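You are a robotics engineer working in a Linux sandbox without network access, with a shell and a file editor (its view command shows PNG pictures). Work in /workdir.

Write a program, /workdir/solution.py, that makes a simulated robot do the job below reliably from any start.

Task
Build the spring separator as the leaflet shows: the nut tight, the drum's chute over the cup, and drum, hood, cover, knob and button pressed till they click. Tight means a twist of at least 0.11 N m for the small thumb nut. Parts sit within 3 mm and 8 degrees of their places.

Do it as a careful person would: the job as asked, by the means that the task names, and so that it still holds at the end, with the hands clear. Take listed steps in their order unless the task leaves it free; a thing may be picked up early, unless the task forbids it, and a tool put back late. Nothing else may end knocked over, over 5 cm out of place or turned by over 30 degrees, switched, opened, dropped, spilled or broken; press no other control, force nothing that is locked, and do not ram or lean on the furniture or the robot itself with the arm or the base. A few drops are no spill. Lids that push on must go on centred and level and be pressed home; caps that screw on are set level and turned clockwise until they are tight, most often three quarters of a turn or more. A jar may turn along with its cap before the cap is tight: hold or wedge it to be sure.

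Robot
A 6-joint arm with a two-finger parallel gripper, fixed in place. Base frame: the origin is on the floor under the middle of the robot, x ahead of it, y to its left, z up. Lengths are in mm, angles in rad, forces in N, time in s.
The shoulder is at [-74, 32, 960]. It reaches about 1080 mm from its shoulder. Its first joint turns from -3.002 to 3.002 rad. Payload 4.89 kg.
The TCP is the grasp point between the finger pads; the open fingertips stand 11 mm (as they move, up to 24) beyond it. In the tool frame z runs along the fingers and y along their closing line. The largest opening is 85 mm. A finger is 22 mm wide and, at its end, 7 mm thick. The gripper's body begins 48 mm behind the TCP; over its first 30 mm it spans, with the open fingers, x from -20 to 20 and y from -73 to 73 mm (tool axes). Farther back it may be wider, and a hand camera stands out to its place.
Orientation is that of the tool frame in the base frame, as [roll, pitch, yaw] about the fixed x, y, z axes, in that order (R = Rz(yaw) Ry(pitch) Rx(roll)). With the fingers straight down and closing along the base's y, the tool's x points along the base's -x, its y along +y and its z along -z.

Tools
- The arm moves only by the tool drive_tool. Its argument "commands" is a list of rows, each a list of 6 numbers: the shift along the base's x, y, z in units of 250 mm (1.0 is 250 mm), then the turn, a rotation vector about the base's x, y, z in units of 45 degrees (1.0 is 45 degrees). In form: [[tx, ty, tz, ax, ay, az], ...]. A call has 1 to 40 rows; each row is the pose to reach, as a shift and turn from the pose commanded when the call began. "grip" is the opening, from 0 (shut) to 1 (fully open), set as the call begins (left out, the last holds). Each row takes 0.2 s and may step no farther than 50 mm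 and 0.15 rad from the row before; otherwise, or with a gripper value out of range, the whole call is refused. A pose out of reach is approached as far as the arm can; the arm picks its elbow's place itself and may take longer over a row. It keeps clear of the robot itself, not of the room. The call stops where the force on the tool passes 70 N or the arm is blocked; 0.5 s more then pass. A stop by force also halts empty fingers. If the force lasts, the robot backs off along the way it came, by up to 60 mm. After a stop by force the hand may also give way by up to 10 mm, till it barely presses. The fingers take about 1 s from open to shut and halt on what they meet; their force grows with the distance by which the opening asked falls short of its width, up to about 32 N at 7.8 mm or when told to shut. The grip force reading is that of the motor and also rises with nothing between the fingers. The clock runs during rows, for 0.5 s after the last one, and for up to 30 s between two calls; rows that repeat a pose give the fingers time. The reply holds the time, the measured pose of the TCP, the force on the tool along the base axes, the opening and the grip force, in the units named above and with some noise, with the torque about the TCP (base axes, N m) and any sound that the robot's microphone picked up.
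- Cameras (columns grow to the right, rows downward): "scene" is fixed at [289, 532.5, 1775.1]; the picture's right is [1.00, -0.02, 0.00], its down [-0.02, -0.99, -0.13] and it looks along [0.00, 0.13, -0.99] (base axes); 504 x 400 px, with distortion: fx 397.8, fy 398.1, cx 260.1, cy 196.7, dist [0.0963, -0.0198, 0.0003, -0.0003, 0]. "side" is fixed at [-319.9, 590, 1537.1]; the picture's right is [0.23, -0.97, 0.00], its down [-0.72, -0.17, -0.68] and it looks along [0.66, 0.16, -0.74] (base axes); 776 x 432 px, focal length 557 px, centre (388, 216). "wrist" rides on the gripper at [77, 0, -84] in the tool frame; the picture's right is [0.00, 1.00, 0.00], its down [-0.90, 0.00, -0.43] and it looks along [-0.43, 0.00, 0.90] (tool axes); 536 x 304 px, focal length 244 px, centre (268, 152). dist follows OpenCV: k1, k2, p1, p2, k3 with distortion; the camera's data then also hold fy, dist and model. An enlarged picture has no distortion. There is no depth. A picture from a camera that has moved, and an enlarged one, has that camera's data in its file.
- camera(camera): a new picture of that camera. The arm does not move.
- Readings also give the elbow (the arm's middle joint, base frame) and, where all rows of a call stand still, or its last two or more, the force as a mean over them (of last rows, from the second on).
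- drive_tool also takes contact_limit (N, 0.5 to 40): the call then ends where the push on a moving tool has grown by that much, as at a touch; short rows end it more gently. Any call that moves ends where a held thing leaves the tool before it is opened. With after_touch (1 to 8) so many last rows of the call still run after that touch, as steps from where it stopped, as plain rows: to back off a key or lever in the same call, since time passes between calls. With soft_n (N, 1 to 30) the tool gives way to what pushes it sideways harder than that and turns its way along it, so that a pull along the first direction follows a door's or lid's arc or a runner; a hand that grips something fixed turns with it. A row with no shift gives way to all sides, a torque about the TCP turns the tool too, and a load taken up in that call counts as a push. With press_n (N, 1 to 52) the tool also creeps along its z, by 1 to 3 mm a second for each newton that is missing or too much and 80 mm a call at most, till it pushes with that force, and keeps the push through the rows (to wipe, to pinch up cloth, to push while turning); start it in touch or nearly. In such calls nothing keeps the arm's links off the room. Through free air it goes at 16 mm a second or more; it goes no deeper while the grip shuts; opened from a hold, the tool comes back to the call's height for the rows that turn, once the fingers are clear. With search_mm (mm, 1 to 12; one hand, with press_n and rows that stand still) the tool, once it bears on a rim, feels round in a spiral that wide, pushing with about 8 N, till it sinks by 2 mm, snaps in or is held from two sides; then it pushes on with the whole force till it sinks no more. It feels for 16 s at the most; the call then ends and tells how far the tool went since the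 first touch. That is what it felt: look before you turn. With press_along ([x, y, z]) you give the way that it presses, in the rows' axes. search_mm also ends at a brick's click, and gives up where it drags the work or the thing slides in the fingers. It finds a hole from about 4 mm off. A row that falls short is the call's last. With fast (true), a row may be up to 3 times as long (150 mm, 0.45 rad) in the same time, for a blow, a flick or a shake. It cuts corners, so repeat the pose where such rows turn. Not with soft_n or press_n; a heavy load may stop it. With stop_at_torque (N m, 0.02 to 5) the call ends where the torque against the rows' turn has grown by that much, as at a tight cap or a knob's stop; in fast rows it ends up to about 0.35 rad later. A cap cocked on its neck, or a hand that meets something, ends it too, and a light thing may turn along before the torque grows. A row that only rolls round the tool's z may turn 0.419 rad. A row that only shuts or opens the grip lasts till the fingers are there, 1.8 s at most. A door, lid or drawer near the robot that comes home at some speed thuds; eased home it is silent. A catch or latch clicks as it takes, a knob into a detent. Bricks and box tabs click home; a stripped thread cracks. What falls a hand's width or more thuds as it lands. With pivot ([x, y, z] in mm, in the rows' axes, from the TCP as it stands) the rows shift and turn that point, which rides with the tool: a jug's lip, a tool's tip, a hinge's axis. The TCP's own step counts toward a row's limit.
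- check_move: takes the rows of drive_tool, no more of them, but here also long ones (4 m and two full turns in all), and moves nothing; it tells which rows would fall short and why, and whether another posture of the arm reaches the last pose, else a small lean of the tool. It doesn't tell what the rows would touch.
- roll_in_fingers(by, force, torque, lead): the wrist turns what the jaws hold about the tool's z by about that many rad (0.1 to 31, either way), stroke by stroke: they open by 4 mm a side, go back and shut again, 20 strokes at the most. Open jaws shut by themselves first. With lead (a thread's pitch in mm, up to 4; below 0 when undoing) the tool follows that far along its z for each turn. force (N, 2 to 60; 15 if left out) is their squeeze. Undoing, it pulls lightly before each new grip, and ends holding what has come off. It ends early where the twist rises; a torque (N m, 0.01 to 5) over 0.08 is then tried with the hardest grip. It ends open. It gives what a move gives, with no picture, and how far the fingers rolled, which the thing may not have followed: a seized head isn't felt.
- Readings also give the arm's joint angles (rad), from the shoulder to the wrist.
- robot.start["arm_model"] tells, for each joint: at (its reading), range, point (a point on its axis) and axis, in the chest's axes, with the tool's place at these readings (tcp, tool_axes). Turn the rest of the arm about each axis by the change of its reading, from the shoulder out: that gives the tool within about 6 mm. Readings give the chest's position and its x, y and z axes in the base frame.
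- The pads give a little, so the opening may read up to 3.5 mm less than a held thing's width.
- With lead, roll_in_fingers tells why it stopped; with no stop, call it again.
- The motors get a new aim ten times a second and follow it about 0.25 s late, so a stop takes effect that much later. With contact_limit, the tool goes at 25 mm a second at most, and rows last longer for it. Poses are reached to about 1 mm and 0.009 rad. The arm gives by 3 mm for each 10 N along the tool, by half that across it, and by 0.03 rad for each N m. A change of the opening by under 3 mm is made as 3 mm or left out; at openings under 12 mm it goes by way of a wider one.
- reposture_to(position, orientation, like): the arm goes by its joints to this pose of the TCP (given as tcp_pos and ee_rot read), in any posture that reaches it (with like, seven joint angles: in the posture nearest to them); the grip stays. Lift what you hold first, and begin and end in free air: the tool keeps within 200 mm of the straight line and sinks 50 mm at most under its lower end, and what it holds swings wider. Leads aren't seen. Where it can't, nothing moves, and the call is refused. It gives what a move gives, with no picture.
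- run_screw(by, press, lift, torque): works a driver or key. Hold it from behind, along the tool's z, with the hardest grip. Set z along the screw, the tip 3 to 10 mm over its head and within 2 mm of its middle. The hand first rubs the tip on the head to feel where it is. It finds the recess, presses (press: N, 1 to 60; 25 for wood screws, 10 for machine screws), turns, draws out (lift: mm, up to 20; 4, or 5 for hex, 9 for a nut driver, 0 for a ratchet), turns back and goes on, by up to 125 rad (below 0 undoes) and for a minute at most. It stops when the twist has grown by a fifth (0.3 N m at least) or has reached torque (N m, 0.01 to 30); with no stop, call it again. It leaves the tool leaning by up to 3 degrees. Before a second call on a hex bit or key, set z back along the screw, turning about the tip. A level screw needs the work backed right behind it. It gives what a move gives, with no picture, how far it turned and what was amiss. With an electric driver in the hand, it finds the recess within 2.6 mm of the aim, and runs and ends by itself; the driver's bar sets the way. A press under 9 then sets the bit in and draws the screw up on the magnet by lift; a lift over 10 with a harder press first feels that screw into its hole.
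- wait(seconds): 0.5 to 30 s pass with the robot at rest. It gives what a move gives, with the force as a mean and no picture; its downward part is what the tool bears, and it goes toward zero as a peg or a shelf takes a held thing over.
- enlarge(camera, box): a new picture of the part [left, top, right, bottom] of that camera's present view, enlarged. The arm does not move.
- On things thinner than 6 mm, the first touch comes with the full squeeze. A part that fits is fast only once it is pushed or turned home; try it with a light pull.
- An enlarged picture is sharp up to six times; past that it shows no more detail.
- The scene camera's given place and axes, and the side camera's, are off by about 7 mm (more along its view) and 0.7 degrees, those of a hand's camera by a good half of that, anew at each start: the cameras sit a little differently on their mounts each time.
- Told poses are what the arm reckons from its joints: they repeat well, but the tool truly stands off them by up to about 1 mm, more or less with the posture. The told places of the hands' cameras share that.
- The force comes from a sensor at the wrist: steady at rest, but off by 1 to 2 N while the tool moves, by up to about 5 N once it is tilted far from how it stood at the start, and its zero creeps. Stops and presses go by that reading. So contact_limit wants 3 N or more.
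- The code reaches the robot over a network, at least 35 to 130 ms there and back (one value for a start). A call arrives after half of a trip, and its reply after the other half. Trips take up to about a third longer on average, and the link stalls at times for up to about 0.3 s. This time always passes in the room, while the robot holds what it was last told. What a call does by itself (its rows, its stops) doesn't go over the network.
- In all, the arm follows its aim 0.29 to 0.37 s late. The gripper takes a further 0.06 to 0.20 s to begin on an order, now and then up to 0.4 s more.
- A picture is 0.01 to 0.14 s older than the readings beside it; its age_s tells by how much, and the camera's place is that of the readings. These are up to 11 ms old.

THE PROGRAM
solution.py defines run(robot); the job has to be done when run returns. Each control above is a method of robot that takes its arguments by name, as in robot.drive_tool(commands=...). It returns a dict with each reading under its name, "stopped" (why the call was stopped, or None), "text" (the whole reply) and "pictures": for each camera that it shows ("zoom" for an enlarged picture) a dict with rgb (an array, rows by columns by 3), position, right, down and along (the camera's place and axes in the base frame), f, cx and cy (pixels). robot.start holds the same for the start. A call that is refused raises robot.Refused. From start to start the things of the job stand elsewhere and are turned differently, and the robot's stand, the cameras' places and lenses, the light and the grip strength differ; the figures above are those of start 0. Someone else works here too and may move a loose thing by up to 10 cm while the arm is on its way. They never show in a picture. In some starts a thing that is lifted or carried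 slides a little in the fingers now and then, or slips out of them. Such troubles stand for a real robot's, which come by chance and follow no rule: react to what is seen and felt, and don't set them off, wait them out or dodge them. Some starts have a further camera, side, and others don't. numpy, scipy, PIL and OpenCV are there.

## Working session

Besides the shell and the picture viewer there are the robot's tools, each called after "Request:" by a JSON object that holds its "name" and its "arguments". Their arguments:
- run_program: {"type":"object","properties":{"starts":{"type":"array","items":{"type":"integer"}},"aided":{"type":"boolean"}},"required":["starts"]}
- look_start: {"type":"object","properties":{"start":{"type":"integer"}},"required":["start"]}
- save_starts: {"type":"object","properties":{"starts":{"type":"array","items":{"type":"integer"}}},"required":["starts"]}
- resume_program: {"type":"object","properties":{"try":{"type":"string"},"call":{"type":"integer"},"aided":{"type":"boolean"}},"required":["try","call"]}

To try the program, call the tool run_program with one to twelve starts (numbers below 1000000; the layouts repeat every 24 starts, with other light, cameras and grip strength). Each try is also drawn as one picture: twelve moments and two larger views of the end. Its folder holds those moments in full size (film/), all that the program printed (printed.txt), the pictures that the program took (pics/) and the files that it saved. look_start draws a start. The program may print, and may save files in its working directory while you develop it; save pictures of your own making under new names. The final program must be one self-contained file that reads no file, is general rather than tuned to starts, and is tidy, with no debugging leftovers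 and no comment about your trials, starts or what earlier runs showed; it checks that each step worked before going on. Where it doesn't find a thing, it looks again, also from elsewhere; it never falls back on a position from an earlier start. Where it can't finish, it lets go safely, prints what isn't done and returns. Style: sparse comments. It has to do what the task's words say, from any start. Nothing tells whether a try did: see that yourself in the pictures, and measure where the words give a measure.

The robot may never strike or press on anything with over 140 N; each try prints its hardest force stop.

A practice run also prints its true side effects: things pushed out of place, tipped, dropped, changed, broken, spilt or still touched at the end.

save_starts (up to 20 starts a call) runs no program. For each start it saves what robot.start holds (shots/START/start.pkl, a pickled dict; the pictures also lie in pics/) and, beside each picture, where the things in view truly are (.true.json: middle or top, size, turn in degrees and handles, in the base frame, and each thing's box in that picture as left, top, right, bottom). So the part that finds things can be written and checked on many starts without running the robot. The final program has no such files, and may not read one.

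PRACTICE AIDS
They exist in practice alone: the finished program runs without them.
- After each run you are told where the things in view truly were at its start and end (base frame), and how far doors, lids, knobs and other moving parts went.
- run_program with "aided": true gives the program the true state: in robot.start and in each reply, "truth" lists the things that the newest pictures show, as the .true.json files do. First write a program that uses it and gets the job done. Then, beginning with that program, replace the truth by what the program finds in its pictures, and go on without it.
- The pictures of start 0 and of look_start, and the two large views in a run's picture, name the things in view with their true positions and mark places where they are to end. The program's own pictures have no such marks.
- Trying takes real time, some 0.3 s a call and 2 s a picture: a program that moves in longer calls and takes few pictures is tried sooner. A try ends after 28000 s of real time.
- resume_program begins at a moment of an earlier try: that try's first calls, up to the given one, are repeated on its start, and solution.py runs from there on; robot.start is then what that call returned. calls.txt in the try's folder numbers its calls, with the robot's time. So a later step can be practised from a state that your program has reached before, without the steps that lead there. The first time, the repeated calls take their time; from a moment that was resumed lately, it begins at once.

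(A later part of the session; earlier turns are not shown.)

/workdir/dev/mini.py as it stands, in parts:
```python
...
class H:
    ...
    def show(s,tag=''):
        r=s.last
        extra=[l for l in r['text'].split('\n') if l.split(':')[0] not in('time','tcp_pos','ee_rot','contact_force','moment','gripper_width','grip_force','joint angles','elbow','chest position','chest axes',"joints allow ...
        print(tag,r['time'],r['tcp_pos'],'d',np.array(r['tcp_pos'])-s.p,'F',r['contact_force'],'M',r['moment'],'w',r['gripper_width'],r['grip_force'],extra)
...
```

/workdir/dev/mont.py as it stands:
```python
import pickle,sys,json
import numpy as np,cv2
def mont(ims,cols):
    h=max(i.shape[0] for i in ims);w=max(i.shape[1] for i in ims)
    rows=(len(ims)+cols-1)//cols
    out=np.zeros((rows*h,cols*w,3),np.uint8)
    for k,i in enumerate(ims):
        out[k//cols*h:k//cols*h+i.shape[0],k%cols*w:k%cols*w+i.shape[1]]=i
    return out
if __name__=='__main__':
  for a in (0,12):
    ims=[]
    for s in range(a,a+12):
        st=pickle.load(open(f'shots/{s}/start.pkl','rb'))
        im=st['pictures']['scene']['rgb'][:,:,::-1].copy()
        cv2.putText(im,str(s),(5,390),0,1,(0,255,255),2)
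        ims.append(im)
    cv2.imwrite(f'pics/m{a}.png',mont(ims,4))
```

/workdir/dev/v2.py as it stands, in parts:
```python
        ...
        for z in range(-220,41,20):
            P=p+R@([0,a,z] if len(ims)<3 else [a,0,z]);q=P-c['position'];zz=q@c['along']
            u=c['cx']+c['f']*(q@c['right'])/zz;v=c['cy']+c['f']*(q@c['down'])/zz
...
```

View /workdir/pics/v.png

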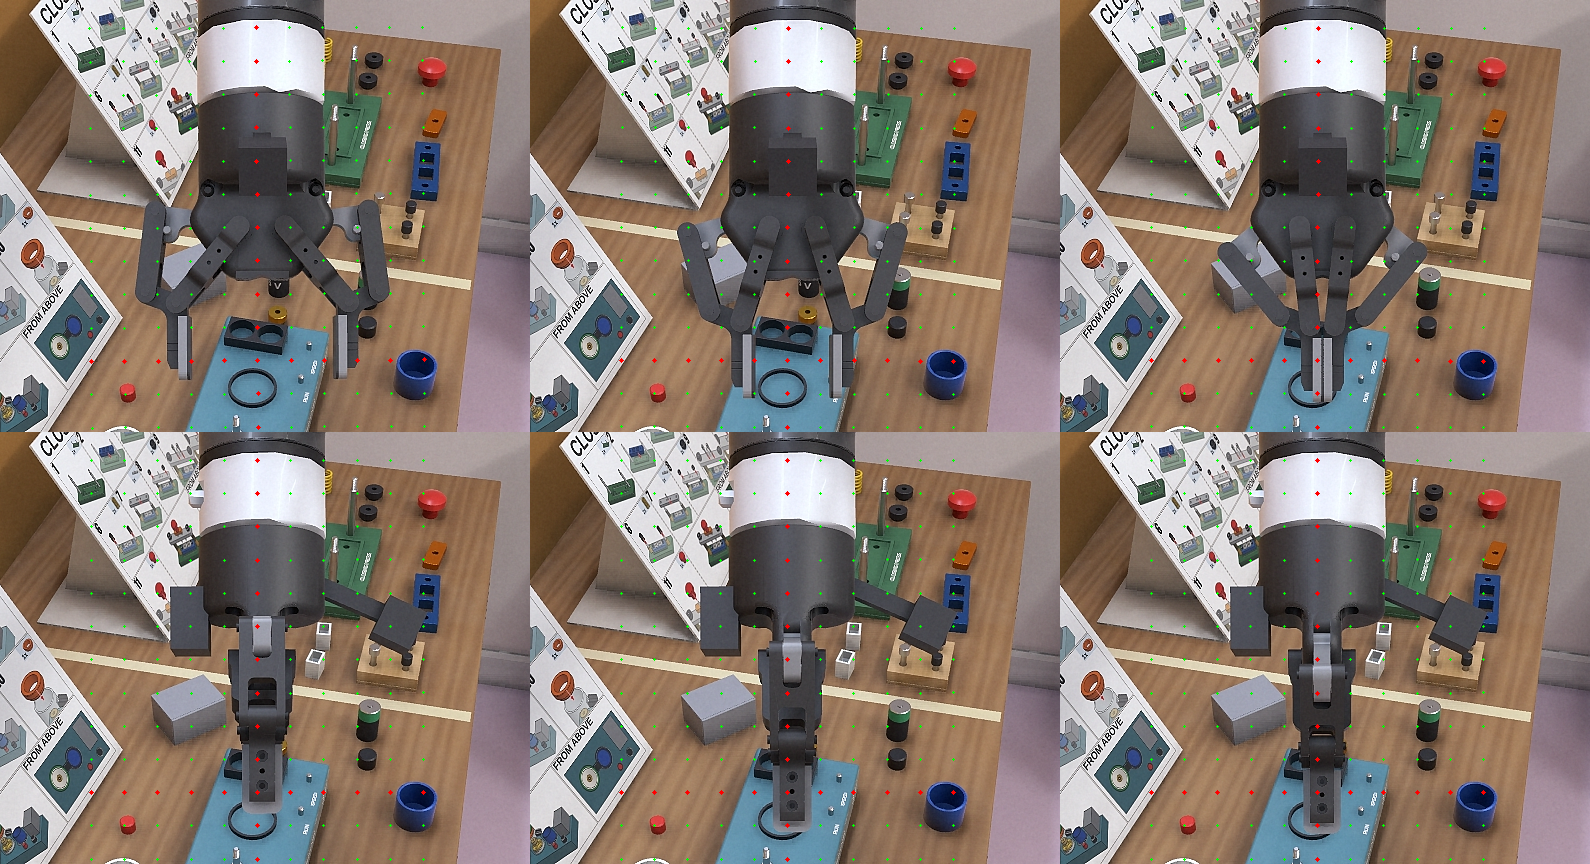

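View /workdir/pics/v2.png

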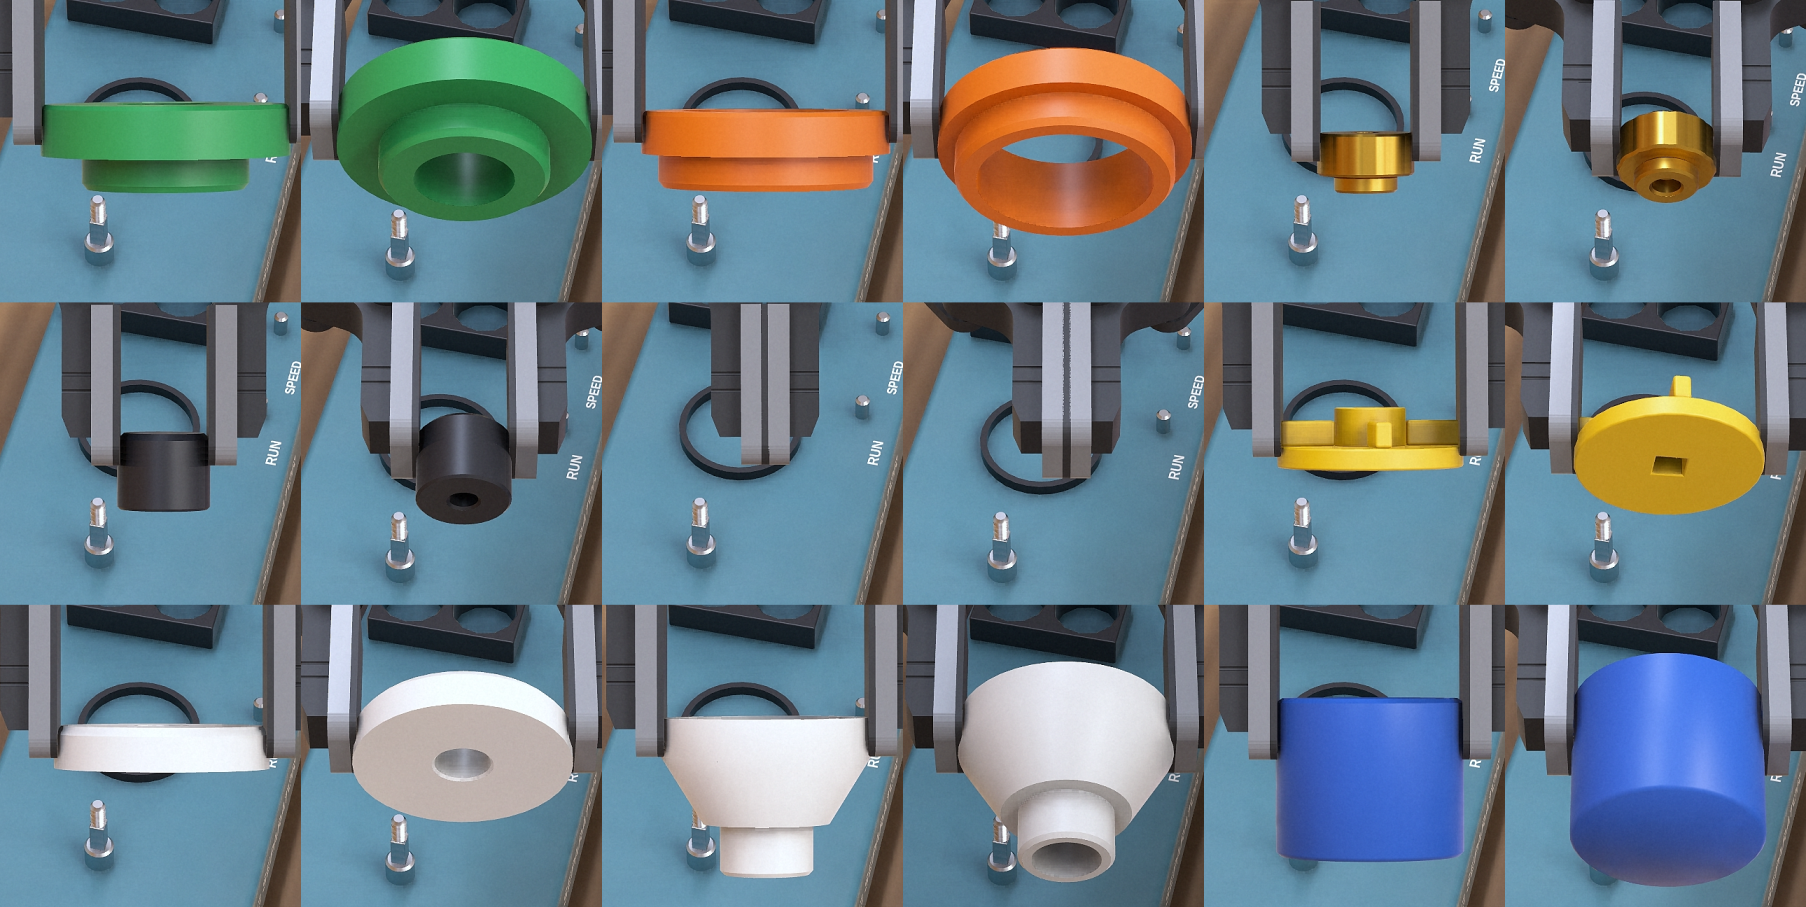

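```bash
cd /workdir; cat > src/a_geom.py <<'E'
"""Builds the spring separator: finds each part, fits its outline, places it and checks it."""
import cv2
import numpy as np
from scipy.spatial.transform import Rotation

X, Y, Z = np.eye(3)
PI = np.pi


class Trouble(Exception):
    """A step did not work; it may be tried again."""


class Lost(Trouble):
    """The part is no longer in the fingers."""


# ---------------------------------------------------------------- poses

def unit(v):
    return v / np.maximum(np.linalg.norm(v, axis=-1, keepdims=True), 1e-9)


def wrap(a, period=2 * PI):
    return (a + period / 2) % period - period / 2


def turn(v):
    return Rotation.from_rotvec(v).as_matrix()


def turn_between(a, b):
    axis = np.cross(a, b)
    return turn(unit(axis) * np.arctan2(np.linalg.norm(axis), a @ b))


def pose(p=(0, 0, 0), R=np.eye(3)):
    T = np.eye(4)
    T[:3, :3], T[:3, 3] = R, p
    return T


def inverse(T):
    return pose(-T[:3, :3].T @ T[:3, 3], T[:3, :3].T)


def apply(T, points):
    return np.asarray(points, float) @ T[:3, :3].T + T[:3, 3]


def shifted(T, by):
    return pose(T[:3, 3] + by, T[:3, :3])


def heading(v):
    return np.arctan2(v[1], v[0])


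def level(a):
    return np.array([np.cos(a), np.sin(a), 0.])


def angle(a, b):
    return np.arccos(np.clip(a @ b, -1, 1))


def tool_axes(yaw, tilt=0.):
    """The camera's side faces yaw; with tilt > 0 the fingers point that way too."""
    return turn(Z * yaw) @ np.diag([1., -1, -1]) @ turn(Y * tilt)


def reach_out(width):
    """How far the fingertips stand beyond the TCP."""
    return np.interp(width, [0, 22, 34, 44, 52, 60, 68, 76, 85],
                     [24, 24.2, 23.7, 22.7, 21.5, 19.8, 17.6, 14.9, 11])


# ---------------------------------------------------------------- shapes (mm, origin under the middle)

def circle(r, z, x=0., y=0., n=48):
    a = np.arange(n) * 2 * PI / n
    return np.c_[x + r * np.cos(a), y + r * np.sin(a), np.full(n, float(z))]


def lathe(profile, x=0., y=0.):
    return np.vstack([circle(r, z, x, y) for r, z in profile])


def block(xs, ys, zs, bevel=0.):
    corners = np.array([[x, y, z] for x in xs for y in ys for z in zs], float)
    if not bevel:
        return corners
    inward = -np.sign(corners - corners.mean(0)) * bevel
    return np.vstack([corners + inward * k for k in [*(1 - np.eye(3)), np.full(3, .42)]])


def square(hx, hy, z, x=0., y=0.):
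    return np.array([[x - hx, y - hy, z], [x + hx, y - hy, z], [x + hx, y + hy, z], [x - hx, y + hy, z]], float)


class Shape:
    """Convex solids, whose outlines are seen, and edge loops with the side they are seen from."""

    def __init__(self, solids, loops=(), clear=(), apart=False):
        self.solids, self.loops, self.clear, self.apart = solids, loops, clear, apart
        self.points = np.vstack([*solids, *clear])
        low, high = self.points.min(0), self.points.max(0)
        self.height = high[2]
        self.middle = Z * (low[2] + high[2]) / 2
        self.span = 2 * np.linalg.norm(self.points - self.middle, axis=1).max()


SPINDLE, CUP_RING, HOLDER = (-62., 5.), (6., 5.), (78., 18.)
RUN_PIN, SPEED_PIN = (28., -43.), (78., -42.)
WELLS = [(78., 1.8), (78., 34.2)]
DECK = 40.
PIN = [(3, DECK), (3, DECK + 8.4), (2, DECK + 9.4)]

BASE = Shape(
    [block((-110, 110), (-60, 60), (0, DECK), 2),
     lathe([(26, DECK), (26, DECK + 5)], *CUP_RING),
     block((61.2, 94.8), (-15, 51), (DECK, DECK + 13.6)),
     lathe(PIN, *RUN_PIN), lathe(PIN, *SPEED_PIN),
     lathe([(6, DECK), (6, DECK + 8.5), (5, DECK + 9.5)], *SPINDLE),
     lathe([(3, DECK + 24), (3, DECK + 35.5), (2, DECK + 37)], *SPINDLE)],
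    [(circle(23.1, DECK + 5, *CUP_RING), Z), *[(circle(14.3, DECK + 13.6, *w), Z) for w in WELLS]],
    apart=True)


def round_shape(profiles, tops=(), bottoms=()):
    return Shape([lathe(p) for p in profiles],
                 [(circle(r, z), Z) for r, z in tops] + [(circle(r, z), -Z) for r, z in bottoms])


def drum_shape():
    slope = pose((29.5, 0, 48), turn(Y * .5))
    return Shape([apply(slope, block((0, 23), (-10, 10), (-3, 7)))],
                 [(circle(r, z), None) for r in (26, 29.5) for z in (0, 72)],
                 [lathe([(29.5, 0), (29.5, 72)])])


SHAPES = {
    'disc': round_shape([[(25.5, 0), (25.5, 8.5), (24, 10)]], [(6.7, 10)], [(7, 0)]),
    'rotor': Shape([lathe([(21.5, 0), (21.5, 4.5)]), lathe([(8.2, 4.5), (8.2, 14)]),
                    block((-21.3, 21.3), (-1.8, 1.8), (4.5, 11)), block((-1.8, 1.8), (-21.3, 21.3), (4.5, 11))],
                   [(square(3.5, 3.5, 14), Z), (circle(8.2, 14), Z), (square(3.5, 3.5, 0), -Z)]),
    'nut': round_shape([[(10.6, 4), (11.3, 4.7), (11.3, 13.3), (10.6, 14)], [(7.2, 0), (7.2, 4)]],
                       [(3.2, 14)], [(3.2, 0), (7, 0)]),
    'battery': round_shape([[(13, 0), (13, 47), (12, 48)]], [(12, 48), (3.3, 50)]),
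    'button': round_shape([[(8.5, 0), (8.5, 13), (6.8, 15)]], [(6.8, 15)], [(3.2, 0)]),
    'knob': round_shape([[(11, 0), (11, 16.5), (9.5, 18)]], [(9.5, 18)], [(3.2, 0)]),
    'cover': Shape([block((-21, 21), (-37, 37), (0, 54), .8)],
                   [(square(20.6, 36.6, 54), Z), (square(17.5, 33.5, 0), -Z)]),
    'cup': round_shape([[(21, 0), (22, 1), (22, 35), (21, 36)]], [(19, 36)]),
    'drum': drum_shape(),
    'ring': round_shape([[(29.5, 8), (29.5, 17), (28.5, 18)], [(24.6, 0), (25.6, 1), (25.6, 8)]],
                        [(20, 18)], [(20, 0)]),
    'hood': round_shape([[(29.5, 8), (29.5, 19), (28.5, 20)], [(18.6, 0), (19.6, 1), (19.6, 8)]],
                        [(11.7, 20)], [(11.7, 0), (19, 0)]),
    'hopper': round_shape([[(16, 12), (25, 27), (25, 37)], [(11.2, 0), (11.2, 12)]],
                          [(22, 37), (25, 37)], [(8, 0), (11, 0)]),
}


def finger_solids(width):
    """Pads and finger backs in the tool frame."""
    tip, half = reach_out(width), width / 2
    solids = []
    for s in (-1, 1):
        solids.append(block((-11, 11), (s * half, s * (half + 6.5)), (tip - 38, tip)))
        solids.append(np.vstack([block((-9, 9), (s * half, s * (half + 14)), (tip - 30, tip - 5)),
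                                 block((-18, 18), (s * half, s * (half + 32)), (tip - 60, tip - 42))]))
    return solids
E
cat > src/b_vision.py <<'E'


# ---------------------------------------------------------------- pictures and outline fitting

class View:
    """One picture with its camera's pose (columns: right, down, along)."""

    def __init__(self, picture, T=None):
        self.rgb = np.ascontiguousarray(picture['rgb'])
        self.f = picture['f']
        self.centre = np.array([picture['cx'], picture['cy']]) - .5
        self.size = np.array(self.rgb.shape[1::-1])
        axes = np.stack([picture[k] for k in ('right', 'down', 'along')], 1)
        self.told = pose(picture['position'], Rotation.from_matrix(axes).as_matrix())
        self.T = self.told if T is None else T
        if np.any(picture.get('dist', 0)):
            K = np.array([[self.f, 0, self.centre[0]], [0, picture.get('fy', self.f), self.centre[1]], [0, 0, 1]])
            plain = K.copy()
            plain[1, 1] = self.f
            self.rgb = cv2.undistort(self.rgb, K, np.asarray(picture['dist'], float), None, plain)
        lab = cv2.cvtColor(self.rgb.astype(np.float32) / 255, cv2.COLOR_RGB2Lab)
        self.lab = cv2.GaussianBlur(lab * np.float32([1, 1.4, 1.4]), (0, 0), .8)
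        self.hand = []

    @property
    def eye(self):
        return self.T[:3, 3]

    def project(self, points):
        q = (points - self.eye) @ self.T[:3, :3]
        return q[..., :2] / np.maximum(q[..., 2:], 1.) * self.f + self.centre

    def scale(self, point):
        return self.f / max((point - self.eye) @ self.T[:3, 2], 1.)

    def holds(self, uv, border=3):
        return np.all((uv > border) & (uv < self.size - 1 - border), axis=-1)

    def pull(self, points, normals):
        """How far each point moves along its normal in the picture, per mm in the room."""
        q = (points - self.eye) @ self.T[:3, :3]
        g = np.c_[normals, -(normals * q[:, :2]).sum(1) / q[:, 2]] * (self.f / q[:, 2:])
        return g @ self.T[:3, :3].T

    def contrast(self, uv, normals, reach, step=.5):
        """The edge strength along each normal, from -reach to reach px."""
        s = np.arange(-reach - 1, reach + 1 + step / 2, step)
        along = np.c_[-normals[:, 1], normals[:, 0]]
        at = uv[:, None] + normals[:, None] * s[None, :, None]
        colour = sum(sample(self.lab, at + k * along[:, None]) for k in (-1.5, 0, 1.5)) / 3
        n = int(round(1 / step))
        return s[n:-n], np.linalg.norm(colour[:, 2 * n:] - colour[:, :-2 * n], axis=2) / 2


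def sample(image, uv):
    uv = np.float32(uv)
    flat = uv if uv.ndim == 3 else uv[None]
    out = cv2.remap(image, flat[..., 0], flat[..., 1], cv2.INTER_LINEAR, borderMode=cv2.BORDER_REPLICATE)
    return out if uv.ndim == 3 else out[0]


def hull_order(uv):
    return cv2.convexHull(np.float32(uv), returnPoints=False)[:, 0]


def depth_in(hull, uv):
    """How far inside a convex polygon the points lie, in px."""
    side = unit(np.roll(hull, -1, 0) - hull)
    return (side[:, 0] * (uv[:, 1:] - hull[:, 1]) - side[:, 1] * (uv[:, :1] - hull[:, 0])).min(1)


def trace(view, points, step):
    """Evenly spaced samples along a closed line: their places in the room and normals in the picture."""
    uv = view.project(points)
    side = np.roll(uv, -1, 0) - uv
    length = np.maximum(np.linalg.norm(side, axis=1), 1e-6)
    ends = np.r_[0, np.cumsum(length)]
    s = np.arange(step / 2, ends[-1], max(step, ends[-1] / 160))
    i = np.searchsorted(ends, s, 'right') - 1
    t = ((s - ends[i]) / length[i])[:, None]
    return points[i] * (1 - t) + np.roll(points, -1, 0)[i] * t, side[i, ::-1] * [1, -1] / length[i, None]


def outline(view, shape, T, blockers=(), step=4.):
    """The shape's edges that the view should show."""
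    solids = [apply(T, s) for s in [*shape.solids, *shape.clear]]
    rims = [s[hull_order(view.project(s))] for s in solids]
    hulls = [view.project(r) for r in rims[:len(shape.solids)]]
    points, normals = [], []
    for i, rim in enumerate(rims):
        p, n = trace(view, rim, step)
        uv, keep = view.project(p), np.ones(len(p), bool)
        for j, hull in enumerate(hulls):
            if j != i and not (shape.apart and j == 0):
                keep &= depth_in(hull, uv) < -1
        points.append(p[keep])
        normals.append(n[keep])
    for loop, side in shape.loops:
        loop = apply(T, loop)
        if side is None or unit(view.eye - loop.mean(0)) @ T[:3, :3] @ side > .15:
            p, n = trace(view, loop, step)
            points.append(p)
            normals.append(n)
    points, normals = np.vstack(points), np.vstack(normals)
    uv = view.project(points)
    keep = view.holds(uv)
    for solid in [*blockers, *view.hand]:
        seen = view.project(solid)
        keep &= depth_in(seen[hull_order(seen)], uv) < -2.5
    return points[keep], normals[keep]


def find_edges(view, points, normals, reach):
    """Per sample, the offset in px of the clearest edge nearby, and whether there is one."""
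    s, g = view.contrast(view.project(points), normals, reach + 1)
    peak = (g[:, 1:-1] >= g[:, :-2]) & (g[:, 1:-1] > g[:, 2:])
    worth = peak * np.sqrt(g[:, 1:-1]) * np.exp(-(s[1:-1] / reach) ** 2)
    j, i = worth.argmax(1) + 1, np.arange(len(points))
    a, b, c = g[i, j - 1], g[i, j], g[i, j + 1]
    fine = np.clip(.5 * (a - c) / np.minimum(a - 2 * b + c, -1e-6), -1, 1)
    return s[j] + fine * .5, (worth.max(1) > 0) & (b > .7)


def edge_terms(view, shape, T, blockers, reach):
    points, normals = outline(view, shape, T, blockers)
    if len(points) < 8:
        return np.zeros((0, 3)), np.zeros((0, 3)), np.zeros(0), np.zeros(0)
    offset, found = find_edges(view, points, normals, reach)
    weight = found / (1 + (offset / max(reach / 3, .7)) ** 2)
    return points, view.pull(points, normals), offset, weight


def support(view, shape, T, blockers=(), within=1.5):
    """The share of the shape's edges that the picture bears out."""
    points, normals = outline(view, shape, T, blockers)
    if len(points) < 12:
        return 0.
    offset, found = find_edges(view, points, normals, 2 * within + 1)
    return float(np.mean(found & (abs(offset) < within)))


def slide_search(view, shape, T, ways, span, blockers=(), step=None):
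    """The shift along two ways, within span mm, that lays the outline on the strongest edges."""
    points, normals = outline(view, shape, T, blockers)
    if len(points) < 12:
        return T, 0.
    scale = view.scale(points.mean(0))
    step = step or max(1.5 / scale, span / 25)
    grid = np.arange(-span, span + step / 2, step)
    shifts = np.stack(np.meshgrid(grid, grid), -1).reshape(-1, 2) @ np.array(ways)
    uv = view.project(points)
    small = max(1., step * scale / 1.5)
    lab = cv2.GaussianBlur(view.lab, (0, 0), .7 * small)
    at = view.project(points[None] + shifts[:, None]) if span * scale > 20 else \
        uv[None] + (view.project(points.mean(0) + shifts) - view.project(points.mean(0)))[:, None]
    g = np.linalg.norm(sample(lab, at + normals * small) - sample(lab, at - normals * small), axis=2)
    score = (g / (g + 6) * view.holds(at)).mean(1)
    best = score.argmax()
    return shifted(T, shifts[best]), float(score[best])


def refine(views, shape, T, spread, frame=np.eye(3), blockers=(), reaches=(8, 5, 3, 2, 2)):
    """Fits a pose. spread: how far it may move (mm) and turn (rad) along the frame's axes."""
    spread = np.asarray(spread, float)
    moved = np.zeros(6)
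    for reach in reaches:
        pivot = apply(T, shape.middle)
        A, b = np.eye(6), -moved
        for view in views:
            points, g, offset, weight = edge_terms(view, shape, T, blockers, reach)
            J = np.c_[g @ frame, np.cross(points - pivot, g) @ frame] * spread
            weight = weight * .15
            A, b = A + J.T @ (J * weight[:, None]), b + J.T @ (offset * weight)
        step = np.linalg.solve(A, b)
        moved += step
        step = step * spread
        T = pose(pivot + frame @ step[:3], turn(frame @ step[3:])) @ pose(-pivot) @ T
    return T
E
cat > src/c_arm.py <<'E'


# ---------------------------------------------------------------- the arm

class Kinematics:
    """Closed-form kinematics of the arm in its elbow-up posture."""

    def __init__(self, start):
        model = start['arm_model']
        used = [0, 1, 3, 4, 5, 6]
        point = np.array(model['point'])[used]
        axis = np.array(model['axis'])[used]
        self.range = np.array(model['range'])[used]
        self.origin = point[0] + np.array(start['chest position'])

        def across(a, b):
            return np.linalg.norm(np.cross(b - a, axis[1]))
        self.upper, self.fore = across(point[1], point[2]), across(point[2], point[3])
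        self.side = (point[4] - point[0]) @ axis[1]
        self.fore_side = (point[3] - point[0]) @ axis[1]
        self.link = abs((point[5] - point[4]) @ axis[4])
        self.hand = abs((np.array(model['tcp']) - point[4]) @ axis[5])

    def joints(self, T):
        """Joint angles for poses, and the reach that is left over (mm; below 0: out of reach)."""
        x, z = T[..., :3, 0], T[..., :3, 2]
        wrist = T[..., :3, 3] - self.hand * z - self.origin
        far = np.maximum(np.hypot(wrist[..., 0], wrist[..., 1]), self.side + 1)
        q1 = np.arctan2(wrist[..., 1], wrist[..., 0]) - np.arcsin(self.side / far)
        out = np.stack([np.cos(q1), np.sin(q1), 0 * q1], -1)
        left = np.cross(Z, out)
        u = unit(np.cross(z, left))
        end = wrist - self.link * u
        r, h = (end * out).sum(-1), end[..., 2]
        d = np.hypot(r, h)
        q3 = np.arccos(np.clip((d * d - self.upper ** 2 - self.fore ** 2) / (2 * self.upper * self.fore), -1, 1))
        q2 = np.arctan2(r, h) - np.arctan2(self.fore * np.sin(q3), self.upper + self.fore * np.cos(q3))
        q4 = q2 + q3 + np.arctan2(u[..., 2], (u * out).sum(-1))
        q5 = np.arccos(np.clip((z * left).sum(-1), -1, 1))
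        q6 = np.arctan2((x * np.cross(u, z)).sum(-1), -(x * u).sum(-1))
        q = np.stack([q1, q2, q3, q4, q5, q6], -1)
        within = np.all((q > self.range[:, 0] + .06) & (q < self.range[:, 1] - .06), -1) & (np.sin(q5) > .35)
        spare = self.upper + self.fore - d
        return q, np.where(within | (spare < 2), spare, -50.)

    def chain(self, q):
        """The tool's pose and the centres of elbow and wrist joints."""
        out = level(q[0])
        left = np.cross(Z, out)
        pitch = q[3] - q[1] - q[2]
        u = out * np.cos(pitch) + Z * np.sin(pitch)
        elbow = self.origin + self.fore_side * left + self.upper * (out * np.sin(q[1]) + Z * np.cos(q[1]))
        first = elbow + self.fore * (out * np.sin(q[1] + q[2]) + Z * np.cos(q[1] + q[2]))
        second = first + (self.side - self.fore_side) * left
        third = second + self.link * u
        z = left * np.cos(q[4]) + np.cross(left, u) * np.sin(q[4])
        x = -u * np.cos(q[5]) + np.cross(u, z) * np.sin(q[5])
        return pose(third + self.hand * z, np.stack([x, np.cross(z, x), z], 1)), (elbow, first, second, third)

    def balls(self, T):
        """Balls (x, y, z, radius) that cover forearm and wrist."""
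        _, (elbow, first, second, third) = self.chain(self.joints(T)[0])
        left, u = unit(second - first), unit(third - second)
        centres = [elbow + (first - elbow) * t for t in np.linspace(0, 1, 8)]
        centres += [first - 25 * left, (first + second) / 2, second, second - 25 * u, (second + third) / 2, third]
        return np.c_[centres, np.full(len(centres), 54.)]


def hand_balls(width):
    """Balls (x, y, z, radius) that cover fingers, gripper and camera, in the tool frame."""
    tip, half = reach_out(width), width / 2
    balls = []
    for s in (-1, 1):
        balls += [(x, s * (half + 3.3), tip - d, 3.5) for x in (-7.5, -2.5, 2.5, 7.5) for d in (3.5, 9, 15, 22, 29, 35)]
        balls += [(x, s * (half + 9.5), tip - d, 5) for x in (-4, 4) for d in (10, 17, 24, 32)]
        knuckle = np.array([0, s * (half + 21), tip - 50])
        top = np.array([0, s * np.interp(width, [0, 44, 85], [54, 61, 63]), np.interp(width, [0, 85], [-65, -88])])
        balls += [(*(knuckle + (top - knuckle) * t + X * x), 12) for t in (0, .33, .67, 1) for x in (-6, 6)]
        balls += [(x, s * (half + 7), tip - 48, 9) for x in (-11, 0, 11)]
        balls += [(0, s * 22, -76, 25)]
    balls += [(0, 0, -z, 42) for z in (112, 135, 160, 185, 210)]
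    balls += [(-40, 0, -z, 21) for z in (98, 112)] + [(84, 0, -100, 24), (55, 0, -113, 14)]
    return np.array(balls)


def placed_balls(T, balls):
    return np.c_[apply(T, balls[:, :3]), balls[:, 3]]


class Arm:
    """Moves the tool and keeps track of the commanded pose."""
    MOUNT = pose((77.2, 0, -84.45), turn(-Y * np.radians(25.5)) @ turn(Z * PI / 2))

    def __init__(self, robot):
        self.robot = robot
        self.kin = Kinematics(robot.start)
        self.reading = robot.start
        self.aim = self.tool
        self.sounds = ''
        self.mount = self.MOUNT
        told = View(robot.start['pictures']['wrist']).told
        self.offsets = [(told @ inverse(self.MOUNT))[:3, 3] - self.tool[:3, 3]]
        self.lens = {name: View(picture) for name, picture in robot.start['pictures'].items()}

    @property
    def tool(self):
        return pose(self.reading['tcp_pos'], Rotation.from_euler('xyz', self.reading['ee_rot']).as_matrix())

    @property
    def width(self):
        return self.reading['gripper_width']

    @property
    def force(self):
        return np.array(self.reading.get('mean force', self.reading['contact_force']))

    def note(self, reading):
        self.reading = reading
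        self.sounds += ' '.join(line for line in reading['text'].splitlines() if 'sound' in line or 'hear' in line)
        return reading['stopped']

    def follow(self, poses, **options):
        """Drives through the poses; returns why it stopped, or None."""
        while poses:
            start, rows = self.aim, []
            for T in poses[:40]:
                spin = Rotation.from_matrix(T[:3, :3] @ start[:3, :3].T).as_rotvec()
                if rows and np.linalg.norm(spin) > 2.6:
                    break
                rows.append([float(v) for v in np.r_[(T[:3, 3] - start[:3, 3]) / 250, spin / (PI / 4)]])
            stopped = self.note(self.robot.drive_tool(commands=rows, **options))
            self.aim, poses = poses[len(rows) - 1], poses[len(rows):]
            astray = np.linalg.norm(self.tool[:3, 3] - self.aim[:3, 3]) > 12
            if stopped or astray or 'press_n' in options or 'soft_n' in options:
                self.aim = self.tool
                return stopped or ('fell short' if astray and 'press_n' not in options else None)
        return None

    def line(self, T, step=40., start=None):
        start = self.aim if start is None else start
        shift = T[:3, 3] - start[:3, 3]
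        spin = Rotation.from_matrix(T[:3, :3] @ start[:3, :3].T).as_rotvec()
        n = int(max(np.ceil(np.linalg.norm(shift) / step), np.ceil(np.linalg.norm(spin) / .13), 1))
        return [pose(start[:3, 3] + shift * t, turn(spin * t) @ start[:3, :3]) for t in np.arange(1, n + 1) / n]

    def swing(self, start, T):
        """Poses along the straight way in joint space."""
        q0, q1 = self.kin.joints(start)[0], self.kin.joints(T)[0]
        fine = [self.kin.chain(q0 + (q1 - q0) * t)[0] for t in np.linspace(0, 1, 200)]
        poses, last = [], start
        for now, then in zip(fine[1:], fine[2:]):
            spin = np.arccos(np.clip((np.trace(then[:3, :3] @ last[:3, :3].T) - 1) / 2, -1, 1))
            if np.linalg.norm(then[:3, 3] - last[:3, 3]) > 40 or spin > .135:
                poses.append(now)
                last = now
        return poses + [T]

    def go(self, T, step=40., settle=1, **options):
        return self.follow(self.line(T, step) + [T] * settle, **options)

    def grip(self, width):
        return self.follow([self.aim], grip=float(np.clip(width / 85, 0, 1)))

    def pause(self, seconds=.5):
        self.note(self.robot.wait(seconds=seconds))

    def look(self, points=None, camera='wrist', margin=1.25):
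        """A picture, enlarged to frame the points."""
        lens = self.lens[camera]
        if camera == 'wrist':
            lens.T = self.tool @ self.mount
        box = None
        if points is not None:
            uv = np.clip(lens.project(np.asarray(points, float).reshape(-1, 3)), 0, lens.size)
            low, high = uv.min(0), uv.max(0)
            half = lens.size / 2 * np.clip(((high - low) * margin / lens.size).max(), 1 / 6, 1)
            middle = np.clip((low + high) / 2, half, lens.size - half)
            box = [float(v) for v in np.clip(np.r_[middle - half, middle + half], 0, np.tile(lens.size, 2))]
        reply = self.robot.enlarge(camera=camera, box=box) if box else self.robot.camera(camera=camera)
        view = View(next(iter(reply['pictures'].values())))
        if camera != 'wrist':
            view.T = lens.T @ inverse(lens.told) @ view.told
            return view
        view.tool = view.told @ inverse(self.MOUNT)
        if len(self.offsets) < 5:
            self.offsets.append(view.tool[:3, 3] - self.tool[:3, 3])
        view.tool = shifted(view.tool, -np.mean(self.offsets, 0))
        view.T = view.tool @ self.mount
        view.width = self.width
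        view.hand = [apply(view.tool, solid) for solid in finger_solids(self.width)]
        return view
E
cat > dev/t_kin.py <<'E'
import pickle,sys
exec(open('src/a_geom.py').read()+open('src/b_vision.py').read()+open('src/c_arm.py').read())
np.set_printoptions(precision=3,suppress=True,linewidth=200)
st=pickle.load(open('shots/0/start.pkl','rb'))
k=Kinematics(st);print(vars(k))
D=pickle.load(open('runs/007_start0/D.pkl','rb'))
for d in D[:44:4]:
    T=pose(d['tcp'],Rotation.from_euler('xyz',d['rot']).as_matrix())
    q,sp=k.joints(T);print(q-np.array(d['j'])[[0,1,3,4,5,6]],sp,abs(k.chain(q)[0]-T).max())
v=View(D[0]['cam']);T=pose(D[0]['tcp'],Rotation.from_euler('xyz',D[0]['rot']).as_matrix());print(inverse(T@Arm.MOUNT)@v.told)
import json
for s in (0,1,7,13,19):
  for t in json.load(open(f'shots/{s}/pics/000_side.true.json'))['things']+json.load(open(f'shots/{s}/pics/000_wrist.true.json'))['things']:
    if 'leaf' in t['name']:print(t)
E
python3 dev/t_kin.py; python3 - <<'E'
import pickle
D=pickle.load(open('/workdir/runs/008_start0/D.pkl','rb'))
S={}
for d in D:
    for t in d['truth'] or []: S[t['name']]=t
for k,t in S.items(): print(k,t['centre'],t['size'],t['foot_top_z'],t['tilt'])
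E
```

```text
{'range': array([[-2.967,  2.967],
       [-1.658,  1.955],
       [ 0.035,  2.862],
       [-1.152,  4.765],
       [-2.967,  2.967],
       [-3.054,  3.054]]), 'origin': array([ 60. ,  -0.1, 960.2]), 'upper': np.float64(425.02415332249416), 'fore': np.float64(392.0019390258422), 'side': np.float64(134.01628), 'fore_side': np.float64(7.01277), 'link': np.float64(100.02752000000001), 'hand': np.float64(241.96527)}
[ 0.     0.     0.     0.    -0.     0.001] 116.94857554504745 1.1368683772161603e-13
[ 0.001  0.001 -0.001 -0.    -0.    -0.   ] 111.57691236432697 1.1368683772161603e-13
[0.    0.001 0.001 0.001 0.    0.   ] 106.2765064288003 1.1368683772161603e-13
[-0.001  0.    -0.001 -0.     0.     0.002] 138.78281761374558 2.2737367544323206e-13
[-0.     0.005 -0.012 -0.005  0.001 -0.   ] 0.6748169746165331 1.1368683772161603e-13
[ 0.001 -0.     0.     0.001  0.002  0.   ] 355.72475201004187 2.2737367544323206e-13
[ 0.     0.001  0.001  0.004 -0.    -0.001] 159.43661955621496 3.410605131648481e-13
[-0.     0.001 -0.001 -0.001  0.    -0.   ] 121.21350041031701 1.1368683772161603e-13
[-0.001  0.    -0.     0.001 -0.002  0.001] 86.3409623362503 2.2737367544323206e-13
[-0.     0.001 -0.001 -0.    -0.     0.002] 192.2987381961765 1.4210854715202004e-13
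[-0.001 -0.001 -0.001  0.     0.001 -0.001] 83.92612972513155 1.1368683772161603e-13
[[ 1.     0.001 -0.     1.628]
 [-0.001  1.     0.002  0.652]
 [ 0.    -0.002  1.     0.249]
 [ 0.     0.     0.     1.   ]]
separator base [305.0, 745.0, 779.0] [220.0, 120.0, 78.0] [740.0, 817.0] 0
floor disc [177.0, 613.0, 745.0] [51.0, 51.0, 10.0] [740.0, 750.0] 0
rotor [273.0, 613.0, 747.0] [43.0, 43.0, 14.0] [740.0, 754.0] 0
catch cup [21.0, 672.0, 1122.0] [44.0, 44.0, 36.0] [1093.0, 1151.0] 82
baffle ring [141.0, 735.0, 749.0] [59.0, 59.0, 18.0] [740.0, 758.0] 0
hopper [210.0, 865.0, 758.0] [50.0, 50.0, 37.0] [740.0, 777.0] 0
battery [513.0, 655.0, 765.0] [26.0, 26.0, 50.0] [740.0, 790.0] 0
small thumb nut [460.0, 756.0, 747.0] [23.0, 23.0, 14.0] [740.0, 754.0] 0
separator drum [74.0, 822.0, 765.0] [83.0, 60.0, 72.0] [722.0, 809.0] 90
drum hood [87.0, 612.0, 750.0] [59.0, 59.0, 20.0] [740.0, 760.0] 0
battery cover [487.0, 872.0, 761.0] [42.0, 74.0, 54.0] [740.0, 782.0] 90
speed knob [464.0, 649.0, 749.0] [22.0, 22.0, 18.0] [740.0, 758.0] 0
run button [304.0, 894.0, 747.0] [17.0, 17.0, 15.0] [740.0, 755.0] 0
wedge cord lock [-12.0, 750.0, 746.0] [26.0, 36.0, 13.0] [740.0, 753.0] 0
triangle ring [-13.0, 612.0, 745.0] [34.0, 31.0, 10.0] [740.0, 750.0] 0
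lock nest [615.0, 740.0, 753.0] [26.0, 19.0, 27.0] [740.0, 767.0] 0
stop collar [615.0, 810.0, 754.0] [22.0, 21.0, 28.0] [740.0, 768.0] 0
punch [624.0, 666.0, 767.0] [14.0, 14.0, 44.0] [745.0, 789.0] 0
locating pin [624.0, 624.0, 764.0] [14.0, 14.0, 38.0] [745.0, 783.0] 0
separator leaflet [219.0, 1057.0, 873.0] [420.0, 193.0, 265.0] [740.0, 1005.0] 0
ladder lock [-12.0, 886.0, 745.0] [33.0, 40.0, 10.0] [740.0, 750.0] 0
```

```bash
cd /workdir; cat > dev/e3.py <<'E'
import pickle
def run(robot):
    arm=Arm(robot);T={t['name']:t for t in robot.start['truth']};D=[]
    def keep(tag,v,**k): D.append(dict(tag=tag,rgb=v.rgb,f=v.f,c=v.centre,tool=v.tool,w=v.width,**k))
    def trav(G):
        up=lambda A: pose(np.r_[A[:2,3],max(A[2,3],900)],A[:3,:3])
        r=arm.follow(arm.line(up(arm.aim))+arm.swing(up(arm.aim),up(G))+arm.line(G,start=up(G))+[G]*2)
        if r: print(r)
    b=T['separator base'];B=pose(np.r_[b['centre'][:2],740],turn(Z*np.radians(b['yaw'])))
    out=heading(B[:3,3]-arm.kin.origin)
    for k,(yaw,tilt) in enumerate([(2.1,0),(0,0),(-2.1,0),(0,-.5),(1.5,.45),(-1.5,.45)]):
        R=tool_axes(out+PI+yaw,tilt)
        trav(pose(B[:3,3]+Z*40-R[:,2]*130,R))
        keep('base',arm.look(apply(B,square(90,45,45))),B=B)
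        keep('base',arm.look(apply(B,circle(30,55,*SPINDLE))),B=B)
        if k<3: keep('fingers',arm.look(apply(arm.tool,block((-11,11),(-52,52),(-10,12))),margin=1.1))
    names={'floor disc':'disc','rotor':'rotor','catch cup':'cup','baffle ring':'ring','hopper':'hopper','battery':'battery','small thumb nut':'nut','separator drum':'drum','drum hood':'hood','battery cover':'cover','speed knob':'knob','run button':'button'}
    for n,k in names.items():
        c=np.array(T[n]['centre']);out=heading(c-arm.kin.origin)
        views=[(0,-.1,105),(0,-.6,140),(1.6,-.55,140)]+([(-1.6,-.55,150),(0,0,150)] if k in('drum','cover') else [])
        for yaw,tilt,d in views:
            R=tool_axes(out+PI+yaw,tilt);G=pose(c+Z*(SHAPES[k].height/2-10)-R@[10,0,d],R)
            if arm.kin.joints(G)[1]<5: print('skip',k,yaw);continue
            trav(G);keep(k,arm.look(c+np.vstack([np.eye(3),-np.eye(3)])*SHAPES[k].span/2,margin=1.15),truth=T[n])
    pickle.dump(D,open('D.pkl','wb'))
E
cat src/a_geom.py src/b_vision.py src/c_arm.py dev/e3.py > solution.py
```

```text
(no output)
```

Request:
{"name": "run_program", "arguments": {"starts": [8,5], "aided": true}}

```text
start 8: the program ran to its end; ended at 194 s after 102 calls; force stops 0; side effects: none; picture: runs/009_start8/film.png
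truly, at the start (base frame, mm): separator base middle [198.0, 689.0, 779.0], turned -3.0 degrees; floor disc middle [86.0, 529.0, 745.0], turned 11.0 degrees; rotor middle [270.0, 539.0, 747.0], turned -32.0 degrees; catch cup middle [350.0, 538.0, 758.0], turned -27.0 degrees; baffle ring middle [-17.0, 665.0, 749.0], turned 88.0 degrees; hopper middle [111.0, 803.0, 758.0], turned -13.0 degrees; battery middle [418.0, 570.0, 765.0], turned 98.0 degrees; battery middle [409.0, 721.0, 765.0], turned 100.0 degrees; small thumb nut middle [130.0, 591.0, 747.0], turned 19.0 degrees; separator drum middle [9.0, 825.0, 776.0], turned -47.0 degrees; drum hood middle [-12.0, 560.0, 750.0], turned 34.0 degrees; battery cover middle [347.0, 827.0, 761.0], turned 108.0 degrees; speed knob middle [472.0, 532.0, 749.0], turned -172.0 degrees; run button middle [407.0, 671.0, 747.0], turned 70.0 degrees; triangle ring middle [-113.0, 562.0, 745.0], turned 20.0 degrees; round ring middle [-168.0, 630.0, 745.0], turned 0.0 degrees
truly, at the end (base frame, mm): separator base middle [257.0, 705.0, 779.0], turned -2.0 degrees; floor disc middle [86.0, 529.0, 745.0], turned 11.0 degrees; rotor middle [270.0, 539.0, 747.0], turned -32.0 degrees; catch cup middle [350.0, 538.0, 758.0], turned -27.0 degrees; baffle ring middle [-17.0, 665.0, 749.0], turned 88.0 degrees; hopper middle [111.0, 803.0, 758.0], turned -13.0 degrees; battery middle [418.0, 570.0, 765.0], turned 98.0 degrees; battery middle [409.0, 721.0, 765.0], turned 100.0 degrees; small thumb nut middle [130.0, 591.0, 747.0], turned 19.0 degrees; separator drum middle [9.0, 825.0, 776.0], turned -47.0 degrees; drum hood middle [-12.0, 560.0, 750.0], turned 34.0 degrees; battery cover middle [347.0, 827.0, 761.0], turned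 108.0 degrees; speed knob middle [472.0, 532.0, 749.0], turned -172.0 degrees; run button middle [407.0, 671.0, 747.0], turned 70.0 degrees; punch middle [524.0, 616.0, 767.0], turned 0.0 degrees; locating pin middle [524.0, 574.0, 764.0], turned 0.0 degrees
skip cover 1.6

start 5: the program ran to its end; ended at 191 s after 105 calls; force stops 0; side effects: none; picture: runs/009_start5/film.png
truly, at the start (base frame, mm): separator base middle [484.0, 468.0, 779.0], turned -37.0 degrees; floor disc middle [337.0, 427.0, 745.0], turned -63.0 degrees; rotor middle [302.0, 557.0, 747.0], turned -112.0 degrees; catch cup middle [688.0, 441.0, 758.0], turned -146.0 degrees; baffle ring middle [544.0, 619.0, 749.0], turned 171.0 degrees; hopper middle [646.0, 507.0, 758.0], turned 51.0 degrees; battery middle [727.0, 318.0, 765.0], turned -154.0 degrees; battery middle [479.0, 307.0, 765.0], turned -33.0 degrees; small thumb nut middle [577.0, 275.0, 747.0], turned -90.0 degrees; separator drum middle [458.0, 715.0, 765.0], turned 49.0 degrees; drum hood middle [403.0, 340.0, 750.0], turned 72.0 degrees; battery cover middle [815.0, 396.0, 761.0], turned 30.0 degrees; speed knob middle [766.0, 466.0, 749.0], turned 69.0 degrees; run button middle [699.0, 532.0, 747.0], turned 81.0 degrees; locating pin middle [700.0, 112.0, 764.0], turned -45.0 degrees; locating pin middle [670.0, 141.0, 764.0], turned -45.0 degrees
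truly, at the end (base frame, mm): separator base middle [484.0, 468.0, 779.0], turned -37.0 degrees; floor disc middle [337.0, 427.0, 745.0], turned -63.0 degrees; rotor middle [302.0, 557.0, 747.0], turned -112.0 degrees; catch cup middle [688.0, 441.0, 758.0], turned -146.0 degrees; baffle ring middle [544.0, 619.0, 749.0], turned 171.0 degrees; hopper middle [646.0, 507.0, 758.0], turned 51.0 degrees; battery middle [727.0, 318.0, 765.0], turned -154.0 degrees; battery middle [479.0, 307.0, 765.0], turned -33.0 degrees; small thumb nut middle [577.0, 275.0, 747.0], turned -90.0 degrees; separator drum middle [458.0, 715.0, 765.0], turned 49.0 degrees; drum hood middle [403.0, 340.0, 750.0], turned 72.0 degrees; battery cover middle [815.0, 396.0, 761.0], turned 30.0 degrees; speed knob middle [766.0, 466.0, 749.0], turned 69.0 degrees; run button middle [699.0, 532.0, 747.0], turned 81.0 degrees; stop collar middle [795.0, 279.0, 754.0], turned -45.0 degrees; separator leaflet middle [722.0, 730.0, 873.0], turned -40.0 degrees
```

```bash
cd /workdir; cat > dev/lib.py <<'E'
import pickle,sys,glob,json
sys.path.insert(0,'/workdir/dev')
from mont import mont
for _f in sorted(glob.glob('/workdir/src/*.py')): exec(compile(open(_f).read(),_f,'exec'))
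np.set_printoptions(precision=2,suppress=True,linewidth=200)
def mkview(d,mount=None):
    T=d['tool']@(Arm.MOUNT if mount is None else mount) if d.get('tool') is not None and (mount is not None or 'T' not in d) else d['T']
    v=View(dict(rgb=d['rgb'],f=d['f'],cx=d['c'][0]+.5,cy=d['c'][1]+.5,position=T[:3,3],right=T[:3,0],down=T[:3,1],along=T[:3,2]))
    if d.get('tool') is not None:
        v.tool=d['tool'];v.width=d['w'];v.hand=[apply(v.tool,s) for s in finger_solids(d['w'])]
    return v
def draw(v,items,s=1,txt=None):
    im=cv2.resize(v.rgb[:,:,::-1],None,fx=s,fy=s,interpolation=cv2.INTER_CUBIC)
    for it in items:
        p,n=outline(v,*it)
        if len(p)==0: continue
        o,f=find_edges(v,p,n,4)
        for u,a,b in zip(v.project(p),o,f):
            x,y=int((u[0]+.5)*s),int((u[1]+.5)*s)
            im[y:y+1+(s>1),x:x+1+(s>1)]=(0,255,255) if b and abs(a)<1.5 else (255,0,255)
    if txt: cv2.putText(im,txt,(4,16),0,.5,(255,255,255),1)
    return im
def calib(views,B,rounds=(25,15,8,5,3,2,2)):
    mount=Arm.MOUNT.copy()
    for reach in rounds:
        A=np.diag(1/np.array([4,4,4,.008,.008,.008,20,20,20,.001,.001,.1])**2);b=np.zeros(12)
        d=inverse(Arm.MOUNT)@mount;b[:3]=-d[:3,3]/16;b[3:6]=-Rotation.from_matrix(d[:3,:3]).as_rotvec()/.008**2
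        for v in views:
            v.T=v.tool@mount;R=v.T[:3,:3]
            p,g,o,w=edge_terms(v,BASE,B,(),reach)
            J=np.c_[-g@R,-np.cross(p-v.eye,g)@R,g,np.cross(p-B[:3,3],g)];w=w*.15
            A+=J.T@(J*w[:,None]);b+=J.T@(o*w)
        s=np.linalg.solve(A,b);mount=mount@pose(s[:3],turn(s[3:6]));B=pose(B[:3,3]+s[6:9],turn(s[9:]*Z)@B[:3,:3])
    for v in views:v.T=v.tool@mount
    return mount,B
E
cat > dev/g2.py <<'E'
exec(open('/workdir/dev/lib.py').read())
for s in (5,8):
    D=pickle.load(open(f'runs/009_start{s}/D.pkl','rb'))
    Db=[d for d in D if d['tag']=='base'];B=Db[0]['B']
    if s==8: B=pose([257,705,740],turn(Z*np.radians(-2)))
    V=[mkview(d) for d in Db]
    for sub in (V[:6:2],V[::2],V):
        m,B2=calib(sub[::2] if sub is V else sub,B)
        if sub is V: m,B2=calib(V,B2,(40,25,15,8,5,3,2,2))
        d=inverse(Arm.MOUNT)@m;print(s,m[:3,3],Rotation.from_matrix(d[:3,:3]).as_rotvec()*1000,B2[:3,3],np.degrees(heading(B2[:3,0])),[round(support(v,BASE,B2),2) for v in sub])
    pickle.dump(m,open(f'dev/mount{s}.pkl','wb'))
D=pickle.load(open(f'runs/009_start8/D.pkl','rb'));D5=pickle.load(open(f'runs/009_start5/D.pkl','rb'))
ims=[d['rgb'][:,100:440,::-1] for d in D if d['tag']=='drum']+[d['rgb'][:,100:440,::-1] for d in D5 if d['tag']=='drum']+[d['rgb'][:,100:440,::-1] for d in D5 if d['tag']=='cover']
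cv2.imwrite('pics/v.png',mont(ims,5))
E
python3 dev/g2.py
```

```text
5 [ 80.65  -2.34 -84.42] [-3.97  1.66  1.59] [484.17 467.66 742.65] -36.73481477313605 [0.97, 0.95, 0.92]
5 [ 80.82  -2.34 -83.05] [-4.76  2.   -0.07] [484.1  467.62 741.21] -36.63276782086134 [0.95, 0.95, 0.93, 0.94, 0.95, 0.96]
5 [ 81.05  -2.29 -82.74] [-5.97  1.46  3.79] [484.04 467.68 741.06] -36.82657075838114 [0.94, 0.79, 0.94, 0.91, 0.92, 0.94, 0.95, 0.66, 0.94, 0.88, 0.95, 0.58]
8 [ 77.48  -3.74 -84.47] [-3.18  2.17  2.35] [254.31 704.97 749.25] -1.0303230811315098 [0.13, 0.16, 0.21]
8 [ 76.79  -2.01 -77.23] [-0.83 -2.04 -3.69] [254.65 704.8  738.93] 0.3029456065606936 [0.1, 0.12, 0.19, 0.27, 0.17, 0.19]
8 [ 77.76  -4.02 -83.77] [1.39 1.54 4.42] [253.59 702.21 740.45] 3.0271827654965113 [0.18, 0.1, 0.15, 0.06, 0.18, 0.1, 0.2, 0.12, 0.22, 0.14, 0.18, 0.0]
```

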